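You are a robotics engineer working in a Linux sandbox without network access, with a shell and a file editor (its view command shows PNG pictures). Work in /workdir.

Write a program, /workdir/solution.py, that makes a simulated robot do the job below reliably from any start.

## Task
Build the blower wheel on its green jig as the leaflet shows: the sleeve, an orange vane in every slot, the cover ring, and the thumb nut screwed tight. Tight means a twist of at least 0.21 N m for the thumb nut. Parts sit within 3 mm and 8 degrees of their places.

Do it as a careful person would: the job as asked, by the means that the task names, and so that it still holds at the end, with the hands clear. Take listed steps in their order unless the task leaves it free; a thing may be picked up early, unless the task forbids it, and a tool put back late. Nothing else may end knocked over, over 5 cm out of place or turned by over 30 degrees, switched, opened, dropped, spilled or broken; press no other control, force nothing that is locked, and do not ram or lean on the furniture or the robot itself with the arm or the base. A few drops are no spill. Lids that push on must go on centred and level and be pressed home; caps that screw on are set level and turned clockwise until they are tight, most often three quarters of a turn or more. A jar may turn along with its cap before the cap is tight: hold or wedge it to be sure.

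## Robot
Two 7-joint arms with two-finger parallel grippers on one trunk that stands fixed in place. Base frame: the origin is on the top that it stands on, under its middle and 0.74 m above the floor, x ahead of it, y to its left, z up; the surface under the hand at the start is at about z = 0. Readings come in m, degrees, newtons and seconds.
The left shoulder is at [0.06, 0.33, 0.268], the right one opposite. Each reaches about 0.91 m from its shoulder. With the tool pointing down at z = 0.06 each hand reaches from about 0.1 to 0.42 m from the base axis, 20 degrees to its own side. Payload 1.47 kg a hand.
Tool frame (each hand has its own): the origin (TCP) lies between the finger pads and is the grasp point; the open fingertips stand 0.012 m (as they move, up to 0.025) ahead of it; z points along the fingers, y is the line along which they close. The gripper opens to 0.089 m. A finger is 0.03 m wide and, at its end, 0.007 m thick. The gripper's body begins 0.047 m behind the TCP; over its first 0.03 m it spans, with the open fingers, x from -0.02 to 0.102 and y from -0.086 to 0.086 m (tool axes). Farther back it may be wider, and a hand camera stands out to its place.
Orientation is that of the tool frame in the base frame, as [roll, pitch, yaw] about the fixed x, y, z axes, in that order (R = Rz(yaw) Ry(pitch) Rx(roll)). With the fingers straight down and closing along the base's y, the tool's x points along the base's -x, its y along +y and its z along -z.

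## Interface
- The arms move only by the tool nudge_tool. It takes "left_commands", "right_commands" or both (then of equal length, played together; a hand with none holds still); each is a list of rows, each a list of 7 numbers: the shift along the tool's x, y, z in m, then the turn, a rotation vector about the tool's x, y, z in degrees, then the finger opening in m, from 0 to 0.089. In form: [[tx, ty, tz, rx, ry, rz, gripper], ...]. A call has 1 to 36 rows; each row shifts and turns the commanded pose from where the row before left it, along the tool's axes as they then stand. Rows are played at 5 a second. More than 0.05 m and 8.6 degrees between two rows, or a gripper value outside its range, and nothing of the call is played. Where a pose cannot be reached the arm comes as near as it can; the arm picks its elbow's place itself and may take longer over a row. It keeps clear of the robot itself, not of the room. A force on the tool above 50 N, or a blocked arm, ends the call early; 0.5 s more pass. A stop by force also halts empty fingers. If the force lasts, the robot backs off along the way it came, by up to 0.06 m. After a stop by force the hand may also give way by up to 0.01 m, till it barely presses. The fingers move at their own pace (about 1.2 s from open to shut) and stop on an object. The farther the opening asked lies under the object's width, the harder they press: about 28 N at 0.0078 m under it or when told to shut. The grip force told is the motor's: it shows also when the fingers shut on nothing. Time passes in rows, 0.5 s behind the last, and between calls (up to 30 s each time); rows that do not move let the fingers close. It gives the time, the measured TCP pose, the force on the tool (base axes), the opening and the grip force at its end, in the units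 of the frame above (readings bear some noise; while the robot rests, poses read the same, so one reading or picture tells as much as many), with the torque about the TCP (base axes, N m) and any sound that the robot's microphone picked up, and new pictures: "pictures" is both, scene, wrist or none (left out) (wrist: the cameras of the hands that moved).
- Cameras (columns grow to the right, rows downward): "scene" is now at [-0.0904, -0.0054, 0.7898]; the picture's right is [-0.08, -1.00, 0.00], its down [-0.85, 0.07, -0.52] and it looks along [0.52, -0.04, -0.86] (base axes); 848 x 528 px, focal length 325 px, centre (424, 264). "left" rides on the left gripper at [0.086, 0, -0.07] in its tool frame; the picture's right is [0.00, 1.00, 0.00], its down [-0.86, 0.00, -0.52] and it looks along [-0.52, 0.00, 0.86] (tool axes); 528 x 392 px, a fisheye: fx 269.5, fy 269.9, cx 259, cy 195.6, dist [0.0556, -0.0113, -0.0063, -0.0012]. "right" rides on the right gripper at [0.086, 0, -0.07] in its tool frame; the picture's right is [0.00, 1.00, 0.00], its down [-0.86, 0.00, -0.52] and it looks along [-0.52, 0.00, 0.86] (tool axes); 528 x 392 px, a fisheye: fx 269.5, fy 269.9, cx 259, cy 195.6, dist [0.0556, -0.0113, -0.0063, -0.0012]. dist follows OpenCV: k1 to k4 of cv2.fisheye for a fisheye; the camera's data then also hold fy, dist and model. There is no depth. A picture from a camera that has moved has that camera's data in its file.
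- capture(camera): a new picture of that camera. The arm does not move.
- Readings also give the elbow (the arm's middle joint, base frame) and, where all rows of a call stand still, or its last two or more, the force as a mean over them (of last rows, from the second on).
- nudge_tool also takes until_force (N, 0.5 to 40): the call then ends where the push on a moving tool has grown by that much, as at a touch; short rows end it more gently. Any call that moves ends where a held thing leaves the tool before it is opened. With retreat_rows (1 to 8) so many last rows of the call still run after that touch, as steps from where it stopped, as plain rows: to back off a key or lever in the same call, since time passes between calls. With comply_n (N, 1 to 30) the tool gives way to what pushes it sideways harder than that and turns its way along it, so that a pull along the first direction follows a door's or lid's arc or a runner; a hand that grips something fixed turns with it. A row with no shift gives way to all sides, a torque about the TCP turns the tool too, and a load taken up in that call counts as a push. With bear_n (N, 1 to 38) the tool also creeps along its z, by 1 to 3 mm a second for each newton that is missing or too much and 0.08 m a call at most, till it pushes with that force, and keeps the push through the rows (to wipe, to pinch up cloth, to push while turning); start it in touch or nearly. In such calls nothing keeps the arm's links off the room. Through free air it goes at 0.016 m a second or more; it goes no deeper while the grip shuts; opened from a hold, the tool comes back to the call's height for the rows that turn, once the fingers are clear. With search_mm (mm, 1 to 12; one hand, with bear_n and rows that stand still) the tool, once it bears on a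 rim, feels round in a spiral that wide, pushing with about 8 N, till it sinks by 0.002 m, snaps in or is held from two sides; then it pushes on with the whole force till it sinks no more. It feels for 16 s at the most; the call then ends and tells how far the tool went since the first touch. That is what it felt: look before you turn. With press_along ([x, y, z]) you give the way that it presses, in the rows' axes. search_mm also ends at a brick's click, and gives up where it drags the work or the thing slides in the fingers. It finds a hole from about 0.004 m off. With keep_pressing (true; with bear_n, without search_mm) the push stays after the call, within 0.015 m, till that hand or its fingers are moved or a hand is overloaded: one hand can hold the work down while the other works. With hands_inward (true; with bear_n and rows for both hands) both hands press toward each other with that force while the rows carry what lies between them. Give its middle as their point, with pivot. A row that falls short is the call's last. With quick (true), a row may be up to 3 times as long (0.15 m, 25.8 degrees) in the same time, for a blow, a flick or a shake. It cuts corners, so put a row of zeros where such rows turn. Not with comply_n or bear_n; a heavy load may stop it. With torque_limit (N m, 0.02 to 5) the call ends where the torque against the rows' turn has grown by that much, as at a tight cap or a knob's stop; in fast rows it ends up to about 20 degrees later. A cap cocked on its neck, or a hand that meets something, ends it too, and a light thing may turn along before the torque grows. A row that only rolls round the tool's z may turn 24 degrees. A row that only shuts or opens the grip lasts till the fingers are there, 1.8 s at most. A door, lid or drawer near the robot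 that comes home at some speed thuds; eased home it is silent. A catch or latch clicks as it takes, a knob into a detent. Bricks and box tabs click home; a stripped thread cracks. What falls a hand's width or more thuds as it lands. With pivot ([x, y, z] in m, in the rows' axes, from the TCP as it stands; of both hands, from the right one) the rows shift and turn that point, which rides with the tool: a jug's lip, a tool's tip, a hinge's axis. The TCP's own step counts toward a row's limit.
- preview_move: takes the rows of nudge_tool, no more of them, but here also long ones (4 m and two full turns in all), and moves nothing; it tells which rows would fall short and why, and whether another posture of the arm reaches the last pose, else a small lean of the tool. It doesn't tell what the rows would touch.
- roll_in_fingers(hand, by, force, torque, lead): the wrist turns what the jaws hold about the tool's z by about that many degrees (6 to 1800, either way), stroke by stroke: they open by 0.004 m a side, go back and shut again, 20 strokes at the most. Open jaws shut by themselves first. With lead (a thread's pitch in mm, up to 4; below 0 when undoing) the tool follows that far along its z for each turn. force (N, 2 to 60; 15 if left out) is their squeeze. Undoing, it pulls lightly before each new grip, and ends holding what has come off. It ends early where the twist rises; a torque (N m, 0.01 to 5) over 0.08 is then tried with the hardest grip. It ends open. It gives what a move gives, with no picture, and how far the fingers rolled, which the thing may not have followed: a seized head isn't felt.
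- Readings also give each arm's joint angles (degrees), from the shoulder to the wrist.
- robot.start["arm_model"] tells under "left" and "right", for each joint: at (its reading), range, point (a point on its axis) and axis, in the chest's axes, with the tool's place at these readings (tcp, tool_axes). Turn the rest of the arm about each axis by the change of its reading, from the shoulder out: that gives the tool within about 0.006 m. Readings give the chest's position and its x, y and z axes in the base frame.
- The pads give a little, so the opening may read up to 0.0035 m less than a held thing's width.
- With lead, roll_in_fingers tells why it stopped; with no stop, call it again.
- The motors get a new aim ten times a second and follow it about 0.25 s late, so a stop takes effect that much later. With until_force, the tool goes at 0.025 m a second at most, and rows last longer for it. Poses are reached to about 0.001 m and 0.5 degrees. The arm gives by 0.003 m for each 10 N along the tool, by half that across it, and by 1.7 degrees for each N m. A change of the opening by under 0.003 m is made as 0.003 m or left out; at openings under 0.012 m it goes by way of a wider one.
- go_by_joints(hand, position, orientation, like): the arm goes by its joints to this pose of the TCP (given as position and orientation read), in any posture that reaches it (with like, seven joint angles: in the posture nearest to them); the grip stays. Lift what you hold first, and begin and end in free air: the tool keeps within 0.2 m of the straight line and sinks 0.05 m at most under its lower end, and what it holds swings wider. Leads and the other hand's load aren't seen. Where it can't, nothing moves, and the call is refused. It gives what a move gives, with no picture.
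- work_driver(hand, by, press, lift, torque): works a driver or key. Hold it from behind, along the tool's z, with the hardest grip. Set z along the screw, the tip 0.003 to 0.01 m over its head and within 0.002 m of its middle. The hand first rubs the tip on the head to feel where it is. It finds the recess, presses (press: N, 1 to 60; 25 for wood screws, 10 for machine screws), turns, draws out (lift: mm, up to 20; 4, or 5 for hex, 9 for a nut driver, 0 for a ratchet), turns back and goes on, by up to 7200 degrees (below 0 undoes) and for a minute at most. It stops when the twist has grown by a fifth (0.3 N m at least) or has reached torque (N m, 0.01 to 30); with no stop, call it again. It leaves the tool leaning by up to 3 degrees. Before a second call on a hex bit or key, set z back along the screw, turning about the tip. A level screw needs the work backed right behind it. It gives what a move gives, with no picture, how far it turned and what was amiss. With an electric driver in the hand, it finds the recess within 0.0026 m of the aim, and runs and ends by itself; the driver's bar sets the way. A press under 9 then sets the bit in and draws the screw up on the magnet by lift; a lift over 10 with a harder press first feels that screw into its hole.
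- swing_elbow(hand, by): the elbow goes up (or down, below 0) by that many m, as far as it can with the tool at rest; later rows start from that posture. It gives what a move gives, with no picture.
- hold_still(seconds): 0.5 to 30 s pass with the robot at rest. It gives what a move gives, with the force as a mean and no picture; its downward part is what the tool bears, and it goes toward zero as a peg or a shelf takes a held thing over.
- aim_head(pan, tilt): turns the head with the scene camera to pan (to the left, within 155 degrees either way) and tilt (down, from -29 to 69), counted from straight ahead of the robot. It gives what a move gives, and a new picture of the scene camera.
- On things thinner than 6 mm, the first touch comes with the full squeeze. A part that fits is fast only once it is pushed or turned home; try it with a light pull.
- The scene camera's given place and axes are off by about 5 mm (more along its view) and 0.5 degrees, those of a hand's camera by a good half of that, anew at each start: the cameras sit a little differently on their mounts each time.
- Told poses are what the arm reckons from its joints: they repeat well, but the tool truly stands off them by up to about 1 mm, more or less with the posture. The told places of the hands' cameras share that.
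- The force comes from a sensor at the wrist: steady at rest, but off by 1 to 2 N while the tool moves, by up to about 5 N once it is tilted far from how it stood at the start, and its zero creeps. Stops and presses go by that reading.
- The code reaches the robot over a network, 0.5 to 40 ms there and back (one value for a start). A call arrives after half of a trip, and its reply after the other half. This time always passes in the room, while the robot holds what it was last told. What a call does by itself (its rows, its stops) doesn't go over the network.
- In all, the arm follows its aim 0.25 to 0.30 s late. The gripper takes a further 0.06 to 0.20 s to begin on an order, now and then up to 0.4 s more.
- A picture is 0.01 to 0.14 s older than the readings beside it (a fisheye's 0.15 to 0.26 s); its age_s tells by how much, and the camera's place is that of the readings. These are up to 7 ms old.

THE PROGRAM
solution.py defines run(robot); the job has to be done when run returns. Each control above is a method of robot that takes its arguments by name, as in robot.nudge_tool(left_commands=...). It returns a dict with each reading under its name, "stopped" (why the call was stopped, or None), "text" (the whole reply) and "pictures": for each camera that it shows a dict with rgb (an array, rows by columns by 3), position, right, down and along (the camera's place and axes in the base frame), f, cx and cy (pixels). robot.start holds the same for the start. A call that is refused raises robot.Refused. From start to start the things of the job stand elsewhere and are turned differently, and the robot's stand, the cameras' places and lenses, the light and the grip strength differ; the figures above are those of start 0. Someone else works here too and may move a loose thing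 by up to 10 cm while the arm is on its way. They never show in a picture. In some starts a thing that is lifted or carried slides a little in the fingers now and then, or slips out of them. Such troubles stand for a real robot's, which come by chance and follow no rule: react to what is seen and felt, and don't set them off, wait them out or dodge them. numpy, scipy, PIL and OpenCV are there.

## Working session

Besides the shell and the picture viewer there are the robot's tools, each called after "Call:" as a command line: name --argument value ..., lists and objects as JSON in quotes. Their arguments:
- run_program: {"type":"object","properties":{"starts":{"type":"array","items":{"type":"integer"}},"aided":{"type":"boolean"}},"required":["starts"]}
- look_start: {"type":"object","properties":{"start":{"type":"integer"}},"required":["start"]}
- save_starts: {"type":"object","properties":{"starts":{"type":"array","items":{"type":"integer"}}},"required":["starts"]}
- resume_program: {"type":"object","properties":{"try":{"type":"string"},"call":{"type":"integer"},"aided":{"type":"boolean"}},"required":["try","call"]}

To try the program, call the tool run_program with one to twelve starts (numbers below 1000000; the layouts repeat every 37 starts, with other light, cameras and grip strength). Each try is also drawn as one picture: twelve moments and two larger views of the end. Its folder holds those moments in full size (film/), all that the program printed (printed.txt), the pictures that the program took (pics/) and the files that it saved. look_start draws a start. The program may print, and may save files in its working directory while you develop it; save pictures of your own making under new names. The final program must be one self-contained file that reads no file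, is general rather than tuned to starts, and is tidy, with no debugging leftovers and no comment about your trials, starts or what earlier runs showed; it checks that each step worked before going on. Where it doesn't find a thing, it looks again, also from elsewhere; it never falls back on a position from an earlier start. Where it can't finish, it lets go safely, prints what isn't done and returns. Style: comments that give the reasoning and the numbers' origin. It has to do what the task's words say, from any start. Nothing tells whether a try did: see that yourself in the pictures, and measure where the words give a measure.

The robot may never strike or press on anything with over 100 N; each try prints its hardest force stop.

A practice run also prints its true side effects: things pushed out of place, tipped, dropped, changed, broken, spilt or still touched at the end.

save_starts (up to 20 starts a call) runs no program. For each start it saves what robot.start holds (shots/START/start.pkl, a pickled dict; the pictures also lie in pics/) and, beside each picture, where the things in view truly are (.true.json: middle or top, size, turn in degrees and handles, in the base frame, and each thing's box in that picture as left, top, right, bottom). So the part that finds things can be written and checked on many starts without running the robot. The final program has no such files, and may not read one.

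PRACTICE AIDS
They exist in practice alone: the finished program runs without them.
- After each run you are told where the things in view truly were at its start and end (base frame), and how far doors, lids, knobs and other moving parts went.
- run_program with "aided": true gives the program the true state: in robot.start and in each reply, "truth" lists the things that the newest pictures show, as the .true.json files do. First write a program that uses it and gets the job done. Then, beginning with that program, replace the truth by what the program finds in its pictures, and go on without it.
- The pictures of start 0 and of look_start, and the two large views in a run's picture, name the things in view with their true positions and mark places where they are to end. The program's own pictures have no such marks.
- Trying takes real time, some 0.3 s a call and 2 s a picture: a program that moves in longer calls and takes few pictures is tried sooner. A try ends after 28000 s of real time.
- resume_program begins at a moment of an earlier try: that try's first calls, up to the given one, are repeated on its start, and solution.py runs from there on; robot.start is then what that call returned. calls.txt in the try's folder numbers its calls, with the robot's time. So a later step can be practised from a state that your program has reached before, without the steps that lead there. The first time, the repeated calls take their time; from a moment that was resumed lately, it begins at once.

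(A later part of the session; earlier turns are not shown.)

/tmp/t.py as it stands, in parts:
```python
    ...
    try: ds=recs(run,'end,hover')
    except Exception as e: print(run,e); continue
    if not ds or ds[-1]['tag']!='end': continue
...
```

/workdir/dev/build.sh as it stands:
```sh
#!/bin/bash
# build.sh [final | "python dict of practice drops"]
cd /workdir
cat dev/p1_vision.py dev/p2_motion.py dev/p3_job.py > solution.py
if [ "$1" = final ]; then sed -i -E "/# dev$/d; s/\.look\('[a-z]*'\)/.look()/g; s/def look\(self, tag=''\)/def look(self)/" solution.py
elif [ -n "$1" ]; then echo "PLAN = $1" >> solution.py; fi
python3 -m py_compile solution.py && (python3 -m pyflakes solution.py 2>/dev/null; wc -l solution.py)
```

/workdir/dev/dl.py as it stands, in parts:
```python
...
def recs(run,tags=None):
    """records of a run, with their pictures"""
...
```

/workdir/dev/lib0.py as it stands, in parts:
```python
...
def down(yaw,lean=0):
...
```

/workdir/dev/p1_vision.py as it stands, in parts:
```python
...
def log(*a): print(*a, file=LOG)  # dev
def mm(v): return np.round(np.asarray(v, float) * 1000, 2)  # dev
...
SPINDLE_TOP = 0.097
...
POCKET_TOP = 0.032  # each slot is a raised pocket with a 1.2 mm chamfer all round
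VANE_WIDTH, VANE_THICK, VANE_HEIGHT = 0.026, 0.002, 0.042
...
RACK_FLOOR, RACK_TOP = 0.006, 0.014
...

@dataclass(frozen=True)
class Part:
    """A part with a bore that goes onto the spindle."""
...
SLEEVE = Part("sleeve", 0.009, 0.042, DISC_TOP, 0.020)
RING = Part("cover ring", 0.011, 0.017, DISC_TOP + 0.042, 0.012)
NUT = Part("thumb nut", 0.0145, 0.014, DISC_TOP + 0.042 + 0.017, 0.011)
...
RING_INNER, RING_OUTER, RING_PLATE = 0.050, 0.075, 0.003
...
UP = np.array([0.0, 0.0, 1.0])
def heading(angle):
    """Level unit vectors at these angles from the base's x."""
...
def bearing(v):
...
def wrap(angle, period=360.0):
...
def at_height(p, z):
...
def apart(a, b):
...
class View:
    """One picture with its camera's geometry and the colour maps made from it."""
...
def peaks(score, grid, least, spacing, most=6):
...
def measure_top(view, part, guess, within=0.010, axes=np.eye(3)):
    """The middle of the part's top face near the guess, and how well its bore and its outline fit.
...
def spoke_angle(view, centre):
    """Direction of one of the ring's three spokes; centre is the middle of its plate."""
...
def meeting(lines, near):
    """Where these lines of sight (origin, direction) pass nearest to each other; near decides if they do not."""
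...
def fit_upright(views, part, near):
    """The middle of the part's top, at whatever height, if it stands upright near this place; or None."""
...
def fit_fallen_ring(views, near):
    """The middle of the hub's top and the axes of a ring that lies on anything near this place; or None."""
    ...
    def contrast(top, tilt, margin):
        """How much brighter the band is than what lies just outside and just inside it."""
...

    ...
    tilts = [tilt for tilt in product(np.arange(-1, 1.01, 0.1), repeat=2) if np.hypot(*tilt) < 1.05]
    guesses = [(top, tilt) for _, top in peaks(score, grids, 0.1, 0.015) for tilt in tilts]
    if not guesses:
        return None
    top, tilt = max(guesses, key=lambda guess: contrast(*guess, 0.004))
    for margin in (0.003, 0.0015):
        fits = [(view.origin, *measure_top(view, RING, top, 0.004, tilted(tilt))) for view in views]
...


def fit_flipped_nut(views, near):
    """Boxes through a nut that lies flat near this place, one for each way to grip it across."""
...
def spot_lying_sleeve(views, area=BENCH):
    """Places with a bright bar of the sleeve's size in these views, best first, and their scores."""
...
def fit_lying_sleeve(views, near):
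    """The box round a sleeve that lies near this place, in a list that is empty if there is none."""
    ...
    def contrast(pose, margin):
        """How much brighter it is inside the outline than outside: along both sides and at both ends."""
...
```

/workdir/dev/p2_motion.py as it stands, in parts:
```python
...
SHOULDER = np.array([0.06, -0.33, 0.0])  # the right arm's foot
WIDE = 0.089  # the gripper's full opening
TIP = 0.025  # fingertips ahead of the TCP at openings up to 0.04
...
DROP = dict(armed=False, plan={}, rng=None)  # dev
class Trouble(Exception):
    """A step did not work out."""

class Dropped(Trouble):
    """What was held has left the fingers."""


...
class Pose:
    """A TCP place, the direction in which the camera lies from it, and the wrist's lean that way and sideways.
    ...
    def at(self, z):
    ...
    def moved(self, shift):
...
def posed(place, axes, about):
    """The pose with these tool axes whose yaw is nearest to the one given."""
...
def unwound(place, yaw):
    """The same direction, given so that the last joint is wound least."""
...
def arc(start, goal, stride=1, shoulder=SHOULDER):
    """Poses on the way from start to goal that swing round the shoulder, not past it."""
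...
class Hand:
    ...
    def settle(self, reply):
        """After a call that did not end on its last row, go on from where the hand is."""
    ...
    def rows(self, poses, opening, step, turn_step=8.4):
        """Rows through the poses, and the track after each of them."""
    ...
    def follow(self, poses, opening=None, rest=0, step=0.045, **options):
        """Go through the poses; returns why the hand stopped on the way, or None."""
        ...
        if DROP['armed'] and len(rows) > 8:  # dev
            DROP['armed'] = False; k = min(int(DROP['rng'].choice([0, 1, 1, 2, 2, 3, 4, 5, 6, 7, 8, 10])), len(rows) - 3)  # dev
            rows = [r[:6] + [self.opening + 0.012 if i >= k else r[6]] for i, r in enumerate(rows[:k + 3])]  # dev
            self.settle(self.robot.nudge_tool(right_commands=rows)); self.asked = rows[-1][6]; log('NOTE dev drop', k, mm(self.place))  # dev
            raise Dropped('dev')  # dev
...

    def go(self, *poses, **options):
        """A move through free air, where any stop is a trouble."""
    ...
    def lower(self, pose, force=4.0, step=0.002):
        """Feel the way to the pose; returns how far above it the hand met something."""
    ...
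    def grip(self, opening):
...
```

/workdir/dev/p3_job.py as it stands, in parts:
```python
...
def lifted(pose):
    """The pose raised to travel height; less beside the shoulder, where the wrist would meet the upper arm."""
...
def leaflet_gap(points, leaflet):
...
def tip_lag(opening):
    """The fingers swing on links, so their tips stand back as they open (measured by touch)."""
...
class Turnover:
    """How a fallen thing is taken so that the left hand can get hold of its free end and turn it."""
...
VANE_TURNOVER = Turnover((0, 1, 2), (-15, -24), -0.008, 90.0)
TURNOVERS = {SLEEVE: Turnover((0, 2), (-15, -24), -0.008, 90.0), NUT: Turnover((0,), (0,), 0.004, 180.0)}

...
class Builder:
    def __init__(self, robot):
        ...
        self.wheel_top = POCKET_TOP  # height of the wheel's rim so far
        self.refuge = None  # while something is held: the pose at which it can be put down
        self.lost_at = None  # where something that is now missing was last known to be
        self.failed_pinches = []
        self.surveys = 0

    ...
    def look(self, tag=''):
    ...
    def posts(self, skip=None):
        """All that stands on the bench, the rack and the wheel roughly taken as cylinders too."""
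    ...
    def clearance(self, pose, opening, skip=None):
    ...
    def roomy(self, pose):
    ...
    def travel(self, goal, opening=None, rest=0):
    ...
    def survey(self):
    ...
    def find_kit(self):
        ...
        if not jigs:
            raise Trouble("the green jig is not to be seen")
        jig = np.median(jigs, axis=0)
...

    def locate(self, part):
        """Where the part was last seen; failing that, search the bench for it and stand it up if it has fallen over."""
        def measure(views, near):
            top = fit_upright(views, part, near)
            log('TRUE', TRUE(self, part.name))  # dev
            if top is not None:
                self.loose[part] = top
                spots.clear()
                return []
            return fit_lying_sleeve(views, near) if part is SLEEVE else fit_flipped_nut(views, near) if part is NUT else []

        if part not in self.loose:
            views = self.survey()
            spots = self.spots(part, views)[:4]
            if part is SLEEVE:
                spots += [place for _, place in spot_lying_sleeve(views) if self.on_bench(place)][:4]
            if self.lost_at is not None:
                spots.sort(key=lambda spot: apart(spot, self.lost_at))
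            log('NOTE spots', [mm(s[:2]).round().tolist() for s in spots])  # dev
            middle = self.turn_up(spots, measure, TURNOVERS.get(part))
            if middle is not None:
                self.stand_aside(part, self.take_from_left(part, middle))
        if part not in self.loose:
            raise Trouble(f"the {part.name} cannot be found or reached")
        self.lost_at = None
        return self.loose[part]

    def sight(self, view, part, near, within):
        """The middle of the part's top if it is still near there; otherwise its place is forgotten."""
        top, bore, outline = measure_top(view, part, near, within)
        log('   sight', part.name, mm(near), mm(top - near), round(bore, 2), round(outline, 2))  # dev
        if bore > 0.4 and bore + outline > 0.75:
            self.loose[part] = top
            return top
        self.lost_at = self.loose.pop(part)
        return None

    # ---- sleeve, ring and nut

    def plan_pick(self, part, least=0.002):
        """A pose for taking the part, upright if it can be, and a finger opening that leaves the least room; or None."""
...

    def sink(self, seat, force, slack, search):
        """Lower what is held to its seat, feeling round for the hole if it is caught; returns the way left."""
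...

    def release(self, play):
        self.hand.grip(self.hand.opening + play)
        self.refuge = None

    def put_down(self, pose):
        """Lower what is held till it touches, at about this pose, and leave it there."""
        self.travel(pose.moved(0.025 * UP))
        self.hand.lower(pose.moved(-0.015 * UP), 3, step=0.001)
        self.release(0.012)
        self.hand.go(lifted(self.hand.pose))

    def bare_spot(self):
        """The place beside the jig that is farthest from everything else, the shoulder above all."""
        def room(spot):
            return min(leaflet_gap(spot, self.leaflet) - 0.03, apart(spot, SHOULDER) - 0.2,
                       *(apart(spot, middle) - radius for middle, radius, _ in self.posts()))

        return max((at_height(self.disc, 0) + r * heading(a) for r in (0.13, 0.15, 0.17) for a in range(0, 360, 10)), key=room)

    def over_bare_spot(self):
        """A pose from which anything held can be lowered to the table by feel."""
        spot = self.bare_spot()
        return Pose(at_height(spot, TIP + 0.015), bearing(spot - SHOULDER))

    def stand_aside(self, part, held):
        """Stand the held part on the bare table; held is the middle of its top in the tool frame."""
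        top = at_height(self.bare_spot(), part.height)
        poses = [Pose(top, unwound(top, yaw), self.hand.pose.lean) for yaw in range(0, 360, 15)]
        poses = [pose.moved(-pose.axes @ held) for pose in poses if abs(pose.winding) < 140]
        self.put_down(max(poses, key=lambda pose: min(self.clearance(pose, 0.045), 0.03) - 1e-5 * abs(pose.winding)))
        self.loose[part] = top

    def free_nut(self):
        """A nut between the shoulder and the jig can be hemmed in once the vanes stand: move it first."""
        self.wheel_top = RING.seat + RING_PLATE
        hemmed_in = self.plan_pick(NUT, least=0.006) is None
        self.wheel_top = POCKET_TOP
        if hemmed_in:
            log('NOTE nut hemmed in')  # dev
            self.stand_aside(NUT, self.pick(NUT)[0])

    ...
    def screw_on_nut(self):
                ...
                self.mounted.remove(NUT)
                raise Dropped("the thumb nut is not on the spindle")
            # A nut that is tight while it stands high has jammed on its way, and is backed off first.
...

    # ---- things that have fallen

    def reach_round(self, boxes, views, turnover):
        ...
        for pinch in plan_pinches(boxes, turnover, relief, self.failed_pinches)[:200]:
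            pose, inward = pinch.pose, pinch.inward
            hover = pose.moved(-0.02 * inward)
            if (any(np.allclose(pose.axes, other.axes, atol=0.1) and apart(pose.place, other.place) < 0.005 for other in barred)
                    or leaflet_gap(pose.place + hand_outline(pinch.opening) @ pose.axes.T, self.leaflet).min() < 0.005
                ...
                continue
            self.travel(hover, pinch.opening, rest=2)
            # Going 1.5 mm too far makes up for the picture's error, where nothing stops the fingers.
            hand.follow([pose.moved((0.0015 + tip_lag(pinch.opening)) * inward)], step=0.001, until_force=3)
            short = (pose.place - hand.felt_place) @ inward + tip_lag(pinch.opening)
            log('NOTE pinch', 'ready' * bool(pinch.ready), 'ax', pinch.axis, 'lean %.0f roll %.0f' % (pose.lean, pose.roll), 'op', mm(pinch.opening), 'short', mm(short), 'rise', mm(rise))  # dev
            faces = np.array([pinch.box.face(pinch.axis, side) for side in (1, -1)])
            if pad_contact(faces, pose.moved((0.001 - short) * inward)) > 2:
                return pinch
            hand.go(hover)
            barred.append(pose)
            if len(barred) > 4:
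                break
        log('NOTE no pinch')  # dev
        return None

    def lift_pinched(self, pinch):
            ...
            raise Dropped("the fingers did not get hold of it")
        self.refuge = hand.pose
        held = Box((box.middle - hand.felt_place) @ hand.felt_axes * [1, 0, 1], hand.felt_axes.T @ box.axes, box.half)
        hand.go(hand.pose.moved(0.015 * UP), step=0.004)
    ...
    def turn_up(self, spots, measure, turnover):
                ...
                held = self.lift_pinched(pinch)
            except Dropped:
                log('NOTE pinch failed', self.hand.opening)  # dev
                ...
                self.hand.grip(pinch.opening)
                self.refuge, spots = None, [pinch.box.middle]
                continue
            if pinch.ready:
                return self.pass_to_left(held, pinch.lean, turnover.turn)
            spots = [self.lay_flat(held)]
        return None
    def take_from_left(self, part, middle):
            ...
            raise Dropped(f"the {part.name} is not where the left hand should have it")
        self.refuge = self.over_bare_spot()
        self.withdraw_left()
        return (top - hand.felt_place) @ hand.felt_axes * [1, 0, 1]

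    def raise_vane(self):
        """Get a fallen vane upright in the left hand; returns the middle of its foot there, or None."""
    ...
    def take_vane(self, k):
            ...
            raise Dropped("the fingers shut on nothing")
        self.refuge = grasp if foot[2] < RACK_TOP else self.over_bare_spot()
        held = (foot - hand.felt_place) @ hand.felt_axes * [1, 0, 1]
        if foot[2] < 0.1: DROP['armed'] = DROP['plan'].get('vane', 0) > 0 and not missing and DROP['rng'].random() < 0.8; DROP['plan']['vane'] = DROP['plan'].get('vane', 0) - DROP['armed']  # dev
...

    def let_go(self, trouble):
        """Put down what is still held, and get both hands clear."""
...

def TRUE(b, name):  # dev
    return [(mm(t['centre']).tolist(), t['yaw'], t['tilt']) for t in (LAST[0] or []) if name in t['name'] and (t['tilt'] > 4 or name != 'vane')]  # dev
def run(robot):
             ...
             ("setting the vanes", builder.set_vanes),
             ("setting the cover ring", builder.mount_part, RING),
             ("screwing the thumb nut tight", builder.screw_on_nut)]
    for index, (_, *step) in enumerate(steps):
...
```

```bash
cd /workdir && python3 - <<'E'
def sub(s,a,b,n=1):
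    assert s.count(a)>=1,a
    assert n is None or s.count(a)==n,(a,s.count(a))
    return s.replace(a,b)
def cut(s,a,b,new):
    i=s.index(a); j=s.index(b,i); return s[:i]+new+s[j:]
p='dev/p1_vision.py'; s=open(p).read()
s=sub(s,'''    guesses = [(top, tilt) for _, top in peaks(score, grids, 0.1, 0.015) for tilt in tilts]
    if not guesses:
        return None
    top, tilt = max(guesses, key=lambda guess: contrast(*guess, 0.004))
''','''    tops = [near] + [top for _, top in peaks(score, grids, 0.1, 0.015)]  # on the spindle, the bore is filled
    top, tilt = max(product(tops, tilts), key=lambda guess: contrast(*guess, 0.004))
''')
open(p,'w').write(s)

p='dev/p2_motion.py'; s=open(p).read()
s=cut(s,'class Dropped(Trouble):','@dataclass(frozen=True)\nclass Pose','')
s=s.replace('raise Dropped','raise Trouble')
s=sub(s,"self.asked = rows[-1][6]; log(","self.asked = rows[-1][6]; DROP['b'].carrying = False; log(")
open(p,'w').write(s)

p='dev/p3_job.py'; s=open(p).read()
s=s.replace('raise Dropped','raise Trouble')
s=sub(s,"TURNOVERS = {SLEEVE: Turnover((0, 2), (-15, -24), -0.008, 90.0)","TURNOVERS = {SLEEVE: Turnover((0, 2), (0,), -0.008, 90.0)")
s=sub(s,"        self.refuge = None  # while something is held: the pose at which it can be put down\n        self.lost_at = None  # where something that is now missing was last known to be\n",
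"        self.carrying = False\n        self.lost_at = None  # after a trouble: where the hand was when it let go\n        DROP['b'] = self  # dev\n")
s=cut(s,'    def locate(self, part):','    def sink(self',
'''    def locate(self, part):
        """If the part's place is not known, search the bench for it, and stand it up if it has fallen over."""
        def measure(views, near):
            top = fit_upright(views, part, near)
            log('TRUE', TRUE(self, part.name))  # dev
            if top is not None:
                self.loose[part] = top
                spots.clear()
                return []
            return fit_lying_sleeve(views, near) if part is SLEEVE else fit_flipped_nut(views, near)

        if part in self.loose:
            return
        views = self.survey()
        spots = self.spots(part, views)[:4]
        if part is SLEEVE:
            spots += [place for _, place in spot_lying_sleeve(views) if self.on_bench(place)][:4]
        if self.lost_at is not None:
            spots.sort(key=lambda spot: apart(spot, self.lost_at))
        log('NOTE spots', [mm(s[:2]).round().tolist() for s in spots])  # dev
        if part is RING:
            self.level_ring(spots)
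        elif (middle := self.turn_up(spots, measure, TURNOVERS[part])) is not None:
            self.stand_aside(part, self.take_from_left(part, middle))
        elif part is SLEEVE and part not in self.loose:
            # One that slipped right over the spindle has found its own way down.
            if self.grip_on_spindle(SLEEVE, SLEEVE.seat + SLEEVE.height):
                self.mounted.append(SLEEVE)
            self.release(0.012)
        if part not in [*self.loose, *self.mounted]:
            raise Trouble(f"the {part.name} cannot be found or reached")

    def sight(self, view, part, near, within, axes):
        """The middle of the part's top, which must still be near there."""
        top, bore, outline = measure_top(view, part, near, within, axes)
        log('   sight', part.name, mm(near), mm(top - near), round(bore, 2), round(outline, 2))  # dev
        if bore < 0.4 or bore + outline < 0.75:
            raise Trouble(f"the {part.name} is no longer where it was seen")
        return top

    # ---- sleeve, ring and nut

    def plan_pick(self, part, least, axes=np.eye(3)):
        """A pose for taking the part that leaves the least room, its lean from the part's axis and a finger opening; or None."""
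        top, options = self.loose[part], []
        for lean, yaw, play in product((0, 8, 14, 20, 26, 32), range(0, 360, 15), (0.02, 0.012)):
            pose = posed(top, axes @ Pose(top, yaw, lean).axes, bearing(top - SHOULDER))
            # A leaning fingertip's lower corner must not come nearer to the table.
            pose = pose.moved(-(part.hold - 0.015 * np.sin(np.radians(lean))) * axes[:, 2] - TIP * pose.axes[:, 2])
            room = self.clearance(pose, 2 * part.radius + play, part)
            if pose.in_reach and room > least:
                cost = lean / 10 + abs(pose.winding) / 300 - 100 * min(room, 0.02) - 60 * play
                options.append((cost, pose, lean, 2 * part.radius + play))
        for _, pose, lean, opening in sorted(options, key=lambda option: option[0])[:80]:
            if self.can_visit(pose, self.roomy(pose)):
                return pose, lean, opening
        return None

    def pick(self, part, least=0.002, axes=np.eye(3)):
        """Take the part from where it stands.

        Returns the middle of its top in the tool frame, the lean at which the hand holds it upright,
        and for the ring a spoke's angle to the hand.
        """
        hand, up = self.hand, axes[:, 2]
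        plan = self.plan_pick(part, least, axes)
        top = self.loose.pop(part)  # if anything goes wrong from here on, it is looked for anew
        if plan is None:
            raise Trouble(f"the {part.name} lies out of reach")
        grasp, lean, opening = plan
        self.travel(grasp.moved(0.06 * up), opening, rest=3)
        view = self.look('hover')
        seen = self.sight(view, part, top, 0.012, axes)
        spoke = spoke_angle(view, at_height(seen, RING_PLATE)) if part is RING else 0.0
        grasp = grasp.moved(seen - top)
        hand.go(grasp.moved(0.05 * up))
        if hand.lower(grasp, step=0.004) > 0.001:
            raise Trouble(f"the fingers meet something on their way round the {part.name}")
        hand.follow([], rest=3)
        self.sight(self.look('down'), part, seen, 0.004, axes)
        hand.grip(0.0)
        if abs(hand.opening - 2 * part.radius) > 0.004:
            raise Trouble(f"the fingers did not get hold of the {part.name}")
        self.carrying = True
        log('   grip', hand.reply['right_grip_force'])  # dev
        held = (seen - hand.felt_place) @ hand.felt_axes
        hand.go(grasp.moved(0.01 * UP), step=0.004)
        DROP['armed'] = DROP['plan'].get(part.name, 0) > 0 and axes[2, 2] == 1; DROP['plan'][part.name] = DROP['plan'].get(part.name, 0) - DROP['armed']  # dev
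        return held, lean, spoke - grasp.yaw

''')
s=cut(s,'    def release(self','    # ---- things that have fallen',
'''    def release(self, play):
        self.hand.grip(min(self.hand.opening + play, WIDE))
        self.carrying = False

    def put_down(self, pose):
        """Lower what is held till it touches, at about this pose, and leave it there."""
        self.travel(pose.moved(0.035 * UP))
        self.hand.lower(pose.moved(-0.015 * UP), 3, step=0.001)
        self.release(0.012)
        self.hand.go(lifted(self.hand.pose))

    def bare_spot(self):
        """The place beside the jig that is farthest from everything else, the robot above all."""
        def room(spot):
            return min(leaflet_gap(spot, self.leaflet) - 0.03, apart(spot, SHOULDER) - 0.2, np.linalg.norm(spot) - 0.2,
                       *(apart(spot, middle) - radius for middle, radius, _ in self.posts()))

        return max((at_height(self.disc, 0) + r * heading(a) for r in (0.13, 0.15, 0.17, 0.19) for a in range(0, 360, 10)), key=room)

    def stand_aside(self, part, held, lean=0.0):
        """Stand the held part on the bare table; held is the middle of its top in the tool frame."""
        top = at_height(self.bare_spot(), part.height)
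        poses = [Pose(top, unwound(top, yaw), lean) for yaw in range(0, 360, 15)]
        poses = [pose.moved(-pose.axes @ held) for pose in poses if abs(pose.winding) < 140]
        self.put_down(max(poses, key=lambda pose: min(self.clearance(pose, 0.045), 0.03) - 1e-5 * abs(pose.winding)))
        self.loose[part] = top

    def free_nut(self):
        """A nut between the shoulder and the jig can be hemmed in once the vanes stand: move it first."""
        self.locate(NUT)
        self.wheel_top = RING.seat + RING_PLATE
        hemmed_in = self.plan_pick(NUT, least=0.006) is None
        self.wheel_top = POCKET_TOP
        if hemmed_in:
            log('NOTE nut hemmed in')  # dev
            self.stand_aside(NUT, *self.pick(NUT)[:2])

    def mount_part(self, part):
        """Put the part on the spindle."""
        hand = self.hand
        if part not in self.mounted:
            self.locate(part)
        if part in self.mounted:
            return
        held, lean, spoke = self.pick(part)
        outward = bearing(self.disc - SHOULDER)
        # The leaflet shows one of the ring's spokes pointing ahead.
        yaw = outward + (wrap(-spoke - outward, 120) if part is RING else 0)
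        seat = Pose(at_height(self.disc, part.seat + part.height), yaw, lean)
        seat = seat.moved(-seat.axes @ (held * [1, 0, 1]))
        # The nut stops on its thread, some 7.5 mm short of its seat.
        slack = 0.010 if part is NUT else 0.003
        for search in (3, 5):
            self.travel(seat.moved((SPINDLE_TOP + 0.018 - part.seat) * UP), rest=3)
            view = self.look('over')
            expected = hand.felt_place + hand.felt_axes @ held
            top, *fit = measure_top(view, part, expected, 0.016)
            # A part slides straight down, so it is where the line of sight meets that line.
            slid = expected[2] - meeting([(view.origin, top - view.origin), (expected, UP)], expected)[2]
            log('   shift', part.name, mm((top - expected) @ hand.felt_axes), fit, hand.opening, 'slid', mm(slid))  # dev
            slid = slid if slid > 0.0025 and max(fit) > 0.4 else 0.0
            if self.sink(seat.moved(slid * UP), 4, slack, search) < slack + 0.002:
                self.release(0.012)
                self.mounted.append(part)
                return
        raise Trouble(f"the {part.name} does not go down the spindle")

    def over_spindle(self, opening):
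        """Go to where the fingertips stand 23 mm over the spindle."""
        hand, goal = self.hand, Pose(at_height(self.disc, 0.145), bearing(self.disc - SHOULDER))
        if apart(hand.place, self.disc) > 0.03:
            self.travel(goal)
        hand.go(hand.pose.at(0.145))
        hand.go(*arc(hand.pose, goal), opening=opening, rest=4)

    def grip_on_spindle(self, part, top):
        """Shut the fingers round the spindle just below this height; tells whether they hold the part."""
        hand = self.hand
        self.over_spindle(2 * part.radius + 0.016)
        hand.lower(hand.pose.at(top - 0.009 + TIP))
        hand.grip(0.0)
        return abs(hand.opening - 2 * part.radius) < 0.004

    def set_ring(self):
        if self.lost_at is not None:
            # A ring that fell may have knocked vanes out.
            self.locate(RING)
            if RING not in self.mounted:
                self.set_vanes()
        self.mount_part(RING)

    def align_ring(self):
        """The ring may have turned in the fingers, or as they let go."""
        hand = self.hand
        for _ in range(3):
            self.over_spindle(0.06)
            off = spoke_angle(self.look('spokes'), at_height(self.disc, RING.seat + RING_PLATE))
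            log('NOTE spokes', round(off, 1), TRUE(self, 'ring'))  # dev
            if abs(off) < 2:
                return
            if not self.grip_on_spindle(RING, RING.seat + RING.height):
                raise Trouble("the cover ring's hub cannot be gripped")
            # Lifted a little, it does not drag the vanes along.
            pose = hand.pose
            turned = replace(pose, yaw=pose.yaw - off)
            hand.go(pose.moved(0.002 * UP), turned.moved(0.002 * UP), turned, step=0.001)
            self.release(0.012)
        raise Trouble("the cover ring's spokes do not stay as the leaflet shows them")

    def feel_top(self):
        """Height of what is topmost on the spindle, felt with the shut fingertips."""
        self.over_spindle(0.0)
        lowest = SPINDLE_TOP - 0.004
        top = lowest + self.hand.lower(self.hand.pose.at(lowest + TIP), 3, step=0.001)
        log('NOTE top', mm(top))  # dev
        return top

    def screw_on_nut(self):
        """The nut's height tells where to grip it, and in the end that the whole stack is seated."""
        hand = self.hand
        self.mount_part(NUT)
        tight, twist = False, 0.32  # half as much again as the job's 0.21 N m
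        for _ in range(10):
            top = self.feel_top()
            home = top < NUT.seat + NUT.height + 0.001
            if tight and home:
                return
            if not self.grip_on_spindle(NUT, top):
                self.mounted.remove(NUT)
                raise Trouble("the thumb nut is not on the spindle")
            # A nut that is tight while it stands high has jammed on its way, and is backed off first.
            way = {"by": -360, "lead": -1.25} if tight else {"by": 1800, "lead": 1.25}  # the thread is M8 x 1.25
            reply = self.robot.roll_in_fingers(hand="right", force=25, torque=twist, **way)
            hand.settle(reply)
            hand.asked = hand.opening
            log('NOTE rolled', reply['stopped'], reply.get('fingers rolled'), twist)  # dev
            tight = not tight and "torque asked for" in (reply["stopped"] or "")
            if home:
                twist = max(twist - 0.035, 0.22)  # if that did not stop it, the fingers slip before they get there
        raise Trouble("the thumb nut does not come tight")

''')
s=sub(s,'''            self.travel(hover, pinch.opening, rest=2)
            # Going 1.5 mm too far makes up for the picture's error, where nothing stops the fingers.
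            hand.follow([pose.moved((0.0015 + tip_lag(pinch.opening)) * inward)], step=0.001, until_force=3)
            short = (pose.place - hand.felt_place) @ inward + tip_lag(pinch.opening)
''','''            try:
                self.travel(hover, pinch.opening, rest=2)
            except Trouble:  # the arm would come too near the robot's own body, for one
                barred.append(pose)
                log('NOTE barred on the way')  # dev
                continue
            # Going 1.5 mm too far makes up for the picture's error, where nothing stops the fingers.
            hand.follow([pose.moved((0.0015 + tip_lag(pinch.opening)) * inward)], step=0.001, until_force=3)
            short = (pose.place - hand.felt_place) @ inward + tip_lag(pinch.opening)
''')
s=sub(s,'''            pose, inward = pinch.pose, pinch.inward
            hover = pose.moved(-0.02 * inward)
''','''            if len(barred) > 4:
                break
            pose, inward = pinch.pose, pinch.inward
            hover = pose.moved(-0.02 * inward)
''')
s=sub(s,'''            barred.append(pose)
            if len(barred) > 4:
                break
''','''            barred.append(pose)
''')
s=sub(s,"        self.refuge = hand.pose\n","        self.carrying = True\n")
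s=sub(s,"            except Dropped:","            except Trouble:")
s=sub(s,"                self.refuge, spots = None, [pinch.box.middle]\n","                self.carrying, spots[:] = False, [pinch.box.middle]\n")
s=sub(s,"            spots = [self.lay_flat(held)]","            spots[:] = [self.lay_flat(held)]")
s=sub(s,"        self.refuge = self.over_bare_spot()\n","        self.carrying = True\n")
s=sub(s,"        self.refuge = grasp if foot[2] < RACK_TOP else self.over_bare_spot()\n","        self.carrying = True\n")
s=sub(s,'''    def raise_vane(self):''','''    def level_ring(self, spots):
        """Find the ring at one of these spots or on the wheel; if it lies on something, stand it on the bare table."""
        seated = at_height(self.disc, RING.seat + RING.height)
        for spot in [*spots, seated] + ([] if self.lost_at is None else [self.lost_at]):
            fit = fit_fallen_ring(self.look_round(spot), spot)
            log('TRUE', TRUE(self, 'ring'))  # dev
            if fit is not None:
                break
        else:
            return
        top, axes = fit
        if np.linalg.norm(top - seated) < 0.003:
            self.mounted.append(RING)
            return
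        self.loose[RING] = top
        if top[2] > RING.height + 0.002:
            # Over its own plate the fingers have room, even where that dips into the wheel's outline.
            held, lean, _ = self.pick(RING, -0.03, axes)
            self.hand.go(self.hand.pose.moved(0.04 * UP), step=0.004)
            self.stand_aside(RING, held, lean)

    def raise_vane(self):''')
s=cut(s,'    def let_go(self','def TRUE(',
'''    def let_go(self):
        """Put down what is still held, and get both hands clear."""
        hand = self.hand
        if self.carrying and hand.opening > VANE_THICK / 2:
            self.withdraw_left()
            spot = self.bare_spot()
            self.put_down(Pose(at_height(spot, TIP + 0.018), bearing(spot - SHOULDER), hand.pose.lean))
        else:
            self.release(0.008)
            hand.go(lifted(hand.pose))
            self.withdraw_left()
        self.lost_at = hand.place

    def attempt(self, action, *args):
        """Returns what went wrong, or None."""
        try:
            action(*args)
        except (Trouble, self.robot.Refused, ValueError) as trouble:  # the last comes from a fit on a spoiled picture
            print(f"Trouble: {trouble}.")
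            log('TROUBLE', trouble)  # dev
            if isinstance(trouble, ValueError): import traceback; log('CRASH', traceback.format_exc()[-400:].replace('\\n', '|'))  # dev
            return trouble
        return None

    def repeat(self, step, *args):
        """Try a step till it works; returns what went wrong last if it never does."""
        self.lost_at = None
        for _ in range(8):
            trouble = self.attempt(step, *args)
            if not trouble:
                break
            for _ in range(3):
                if not self.attempt(self.let_go):
                    break
        return trouble


''')
s=sub(s,'''             ("setting the cover ring", builder.mount_part, RING),
''','''             ("setting the cover ring", builder.set_ring),
             ("turning its spokes as shown", builder.align_ring),
''')
open(p,'w').write(s)
E
grep -n "refuge\|Dropped\|over_bare" dev/p2_motion.py dev/p3_job.py; dev/build.sh; sed -i "s/for run,tag,lo in .*/for run,tag,lo in (('033_start29','survey',316),('033_start31','survey',459),('033_start32','round',380)):/; s/else ds\[0\]\['disc'\]/else at_height(ds[0]['disc'],.084)/; s/^    print(run,/    if lo==380: near=at_height(ds[0]['disc'],.084)\n    print(run,/" /tmp/t.py; python3 /tmp/t.py; python3 -V
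```

```text
1733 solution.py
Python 3.13.15Traceback (most recent call last):
  File "/tmp/t.py", line 17, in <module>
    if lo==380: near=at_height(ds[0]['disc'],.084)
       ^^
NameError: name 'lo' is not defined. Did you mean: 'log'?
```

```bash
cd /workdir && cat > /tmp/t.py <<'E'
import sys; sys.path.insert(0,'/workdir/dev')
from dl import *
import dl; dl.log=print
for run,tag,lo in (('033_start29','survey',316),('033_start31','survey',459),('033_start32','round',380)):
    ds=[d for d in recs(run,tag) if d['n']>=lo][:3]
    fit_fallen_ring([View(d['pic'],d['mount']) for d in ds],at_height(ds[0]['disc'],.084))
E
python3 /tmp/t.py; python3 - <<'E'
p='/workdir/dev/p2_motion.py'; s=open(p).read()
s=s.replace("k = min(int(DROP['rng'].choice([0, 1, 1, 2, 2, 3, 4, 5, 6, 7, 8, 10])), len(rows) - 3)","k = int(DROP['rng'].integers(0, min(len(rows), 36) - 4))")
open(p,'w').write(s)
E
dev/build.sh "{'cover ring':2,'sleeve':1}"
```

```text
NOTE ring [ 276.84 -124.67   84.63] 0.6 [0. 0.] 0.29 [0.37, 0.38, 0.63]
NOTE ring [ 289.21 -160.03   63.63] 42.2 [-40.  15.] 0.25 [0.0, 0.8, 0.98]
NOTE ring [ 275.09 -175.27   66.56] 12.5 [-8. 10.] 0.04 [0.65, 0.67, 0.32]
1734 solution.py
```

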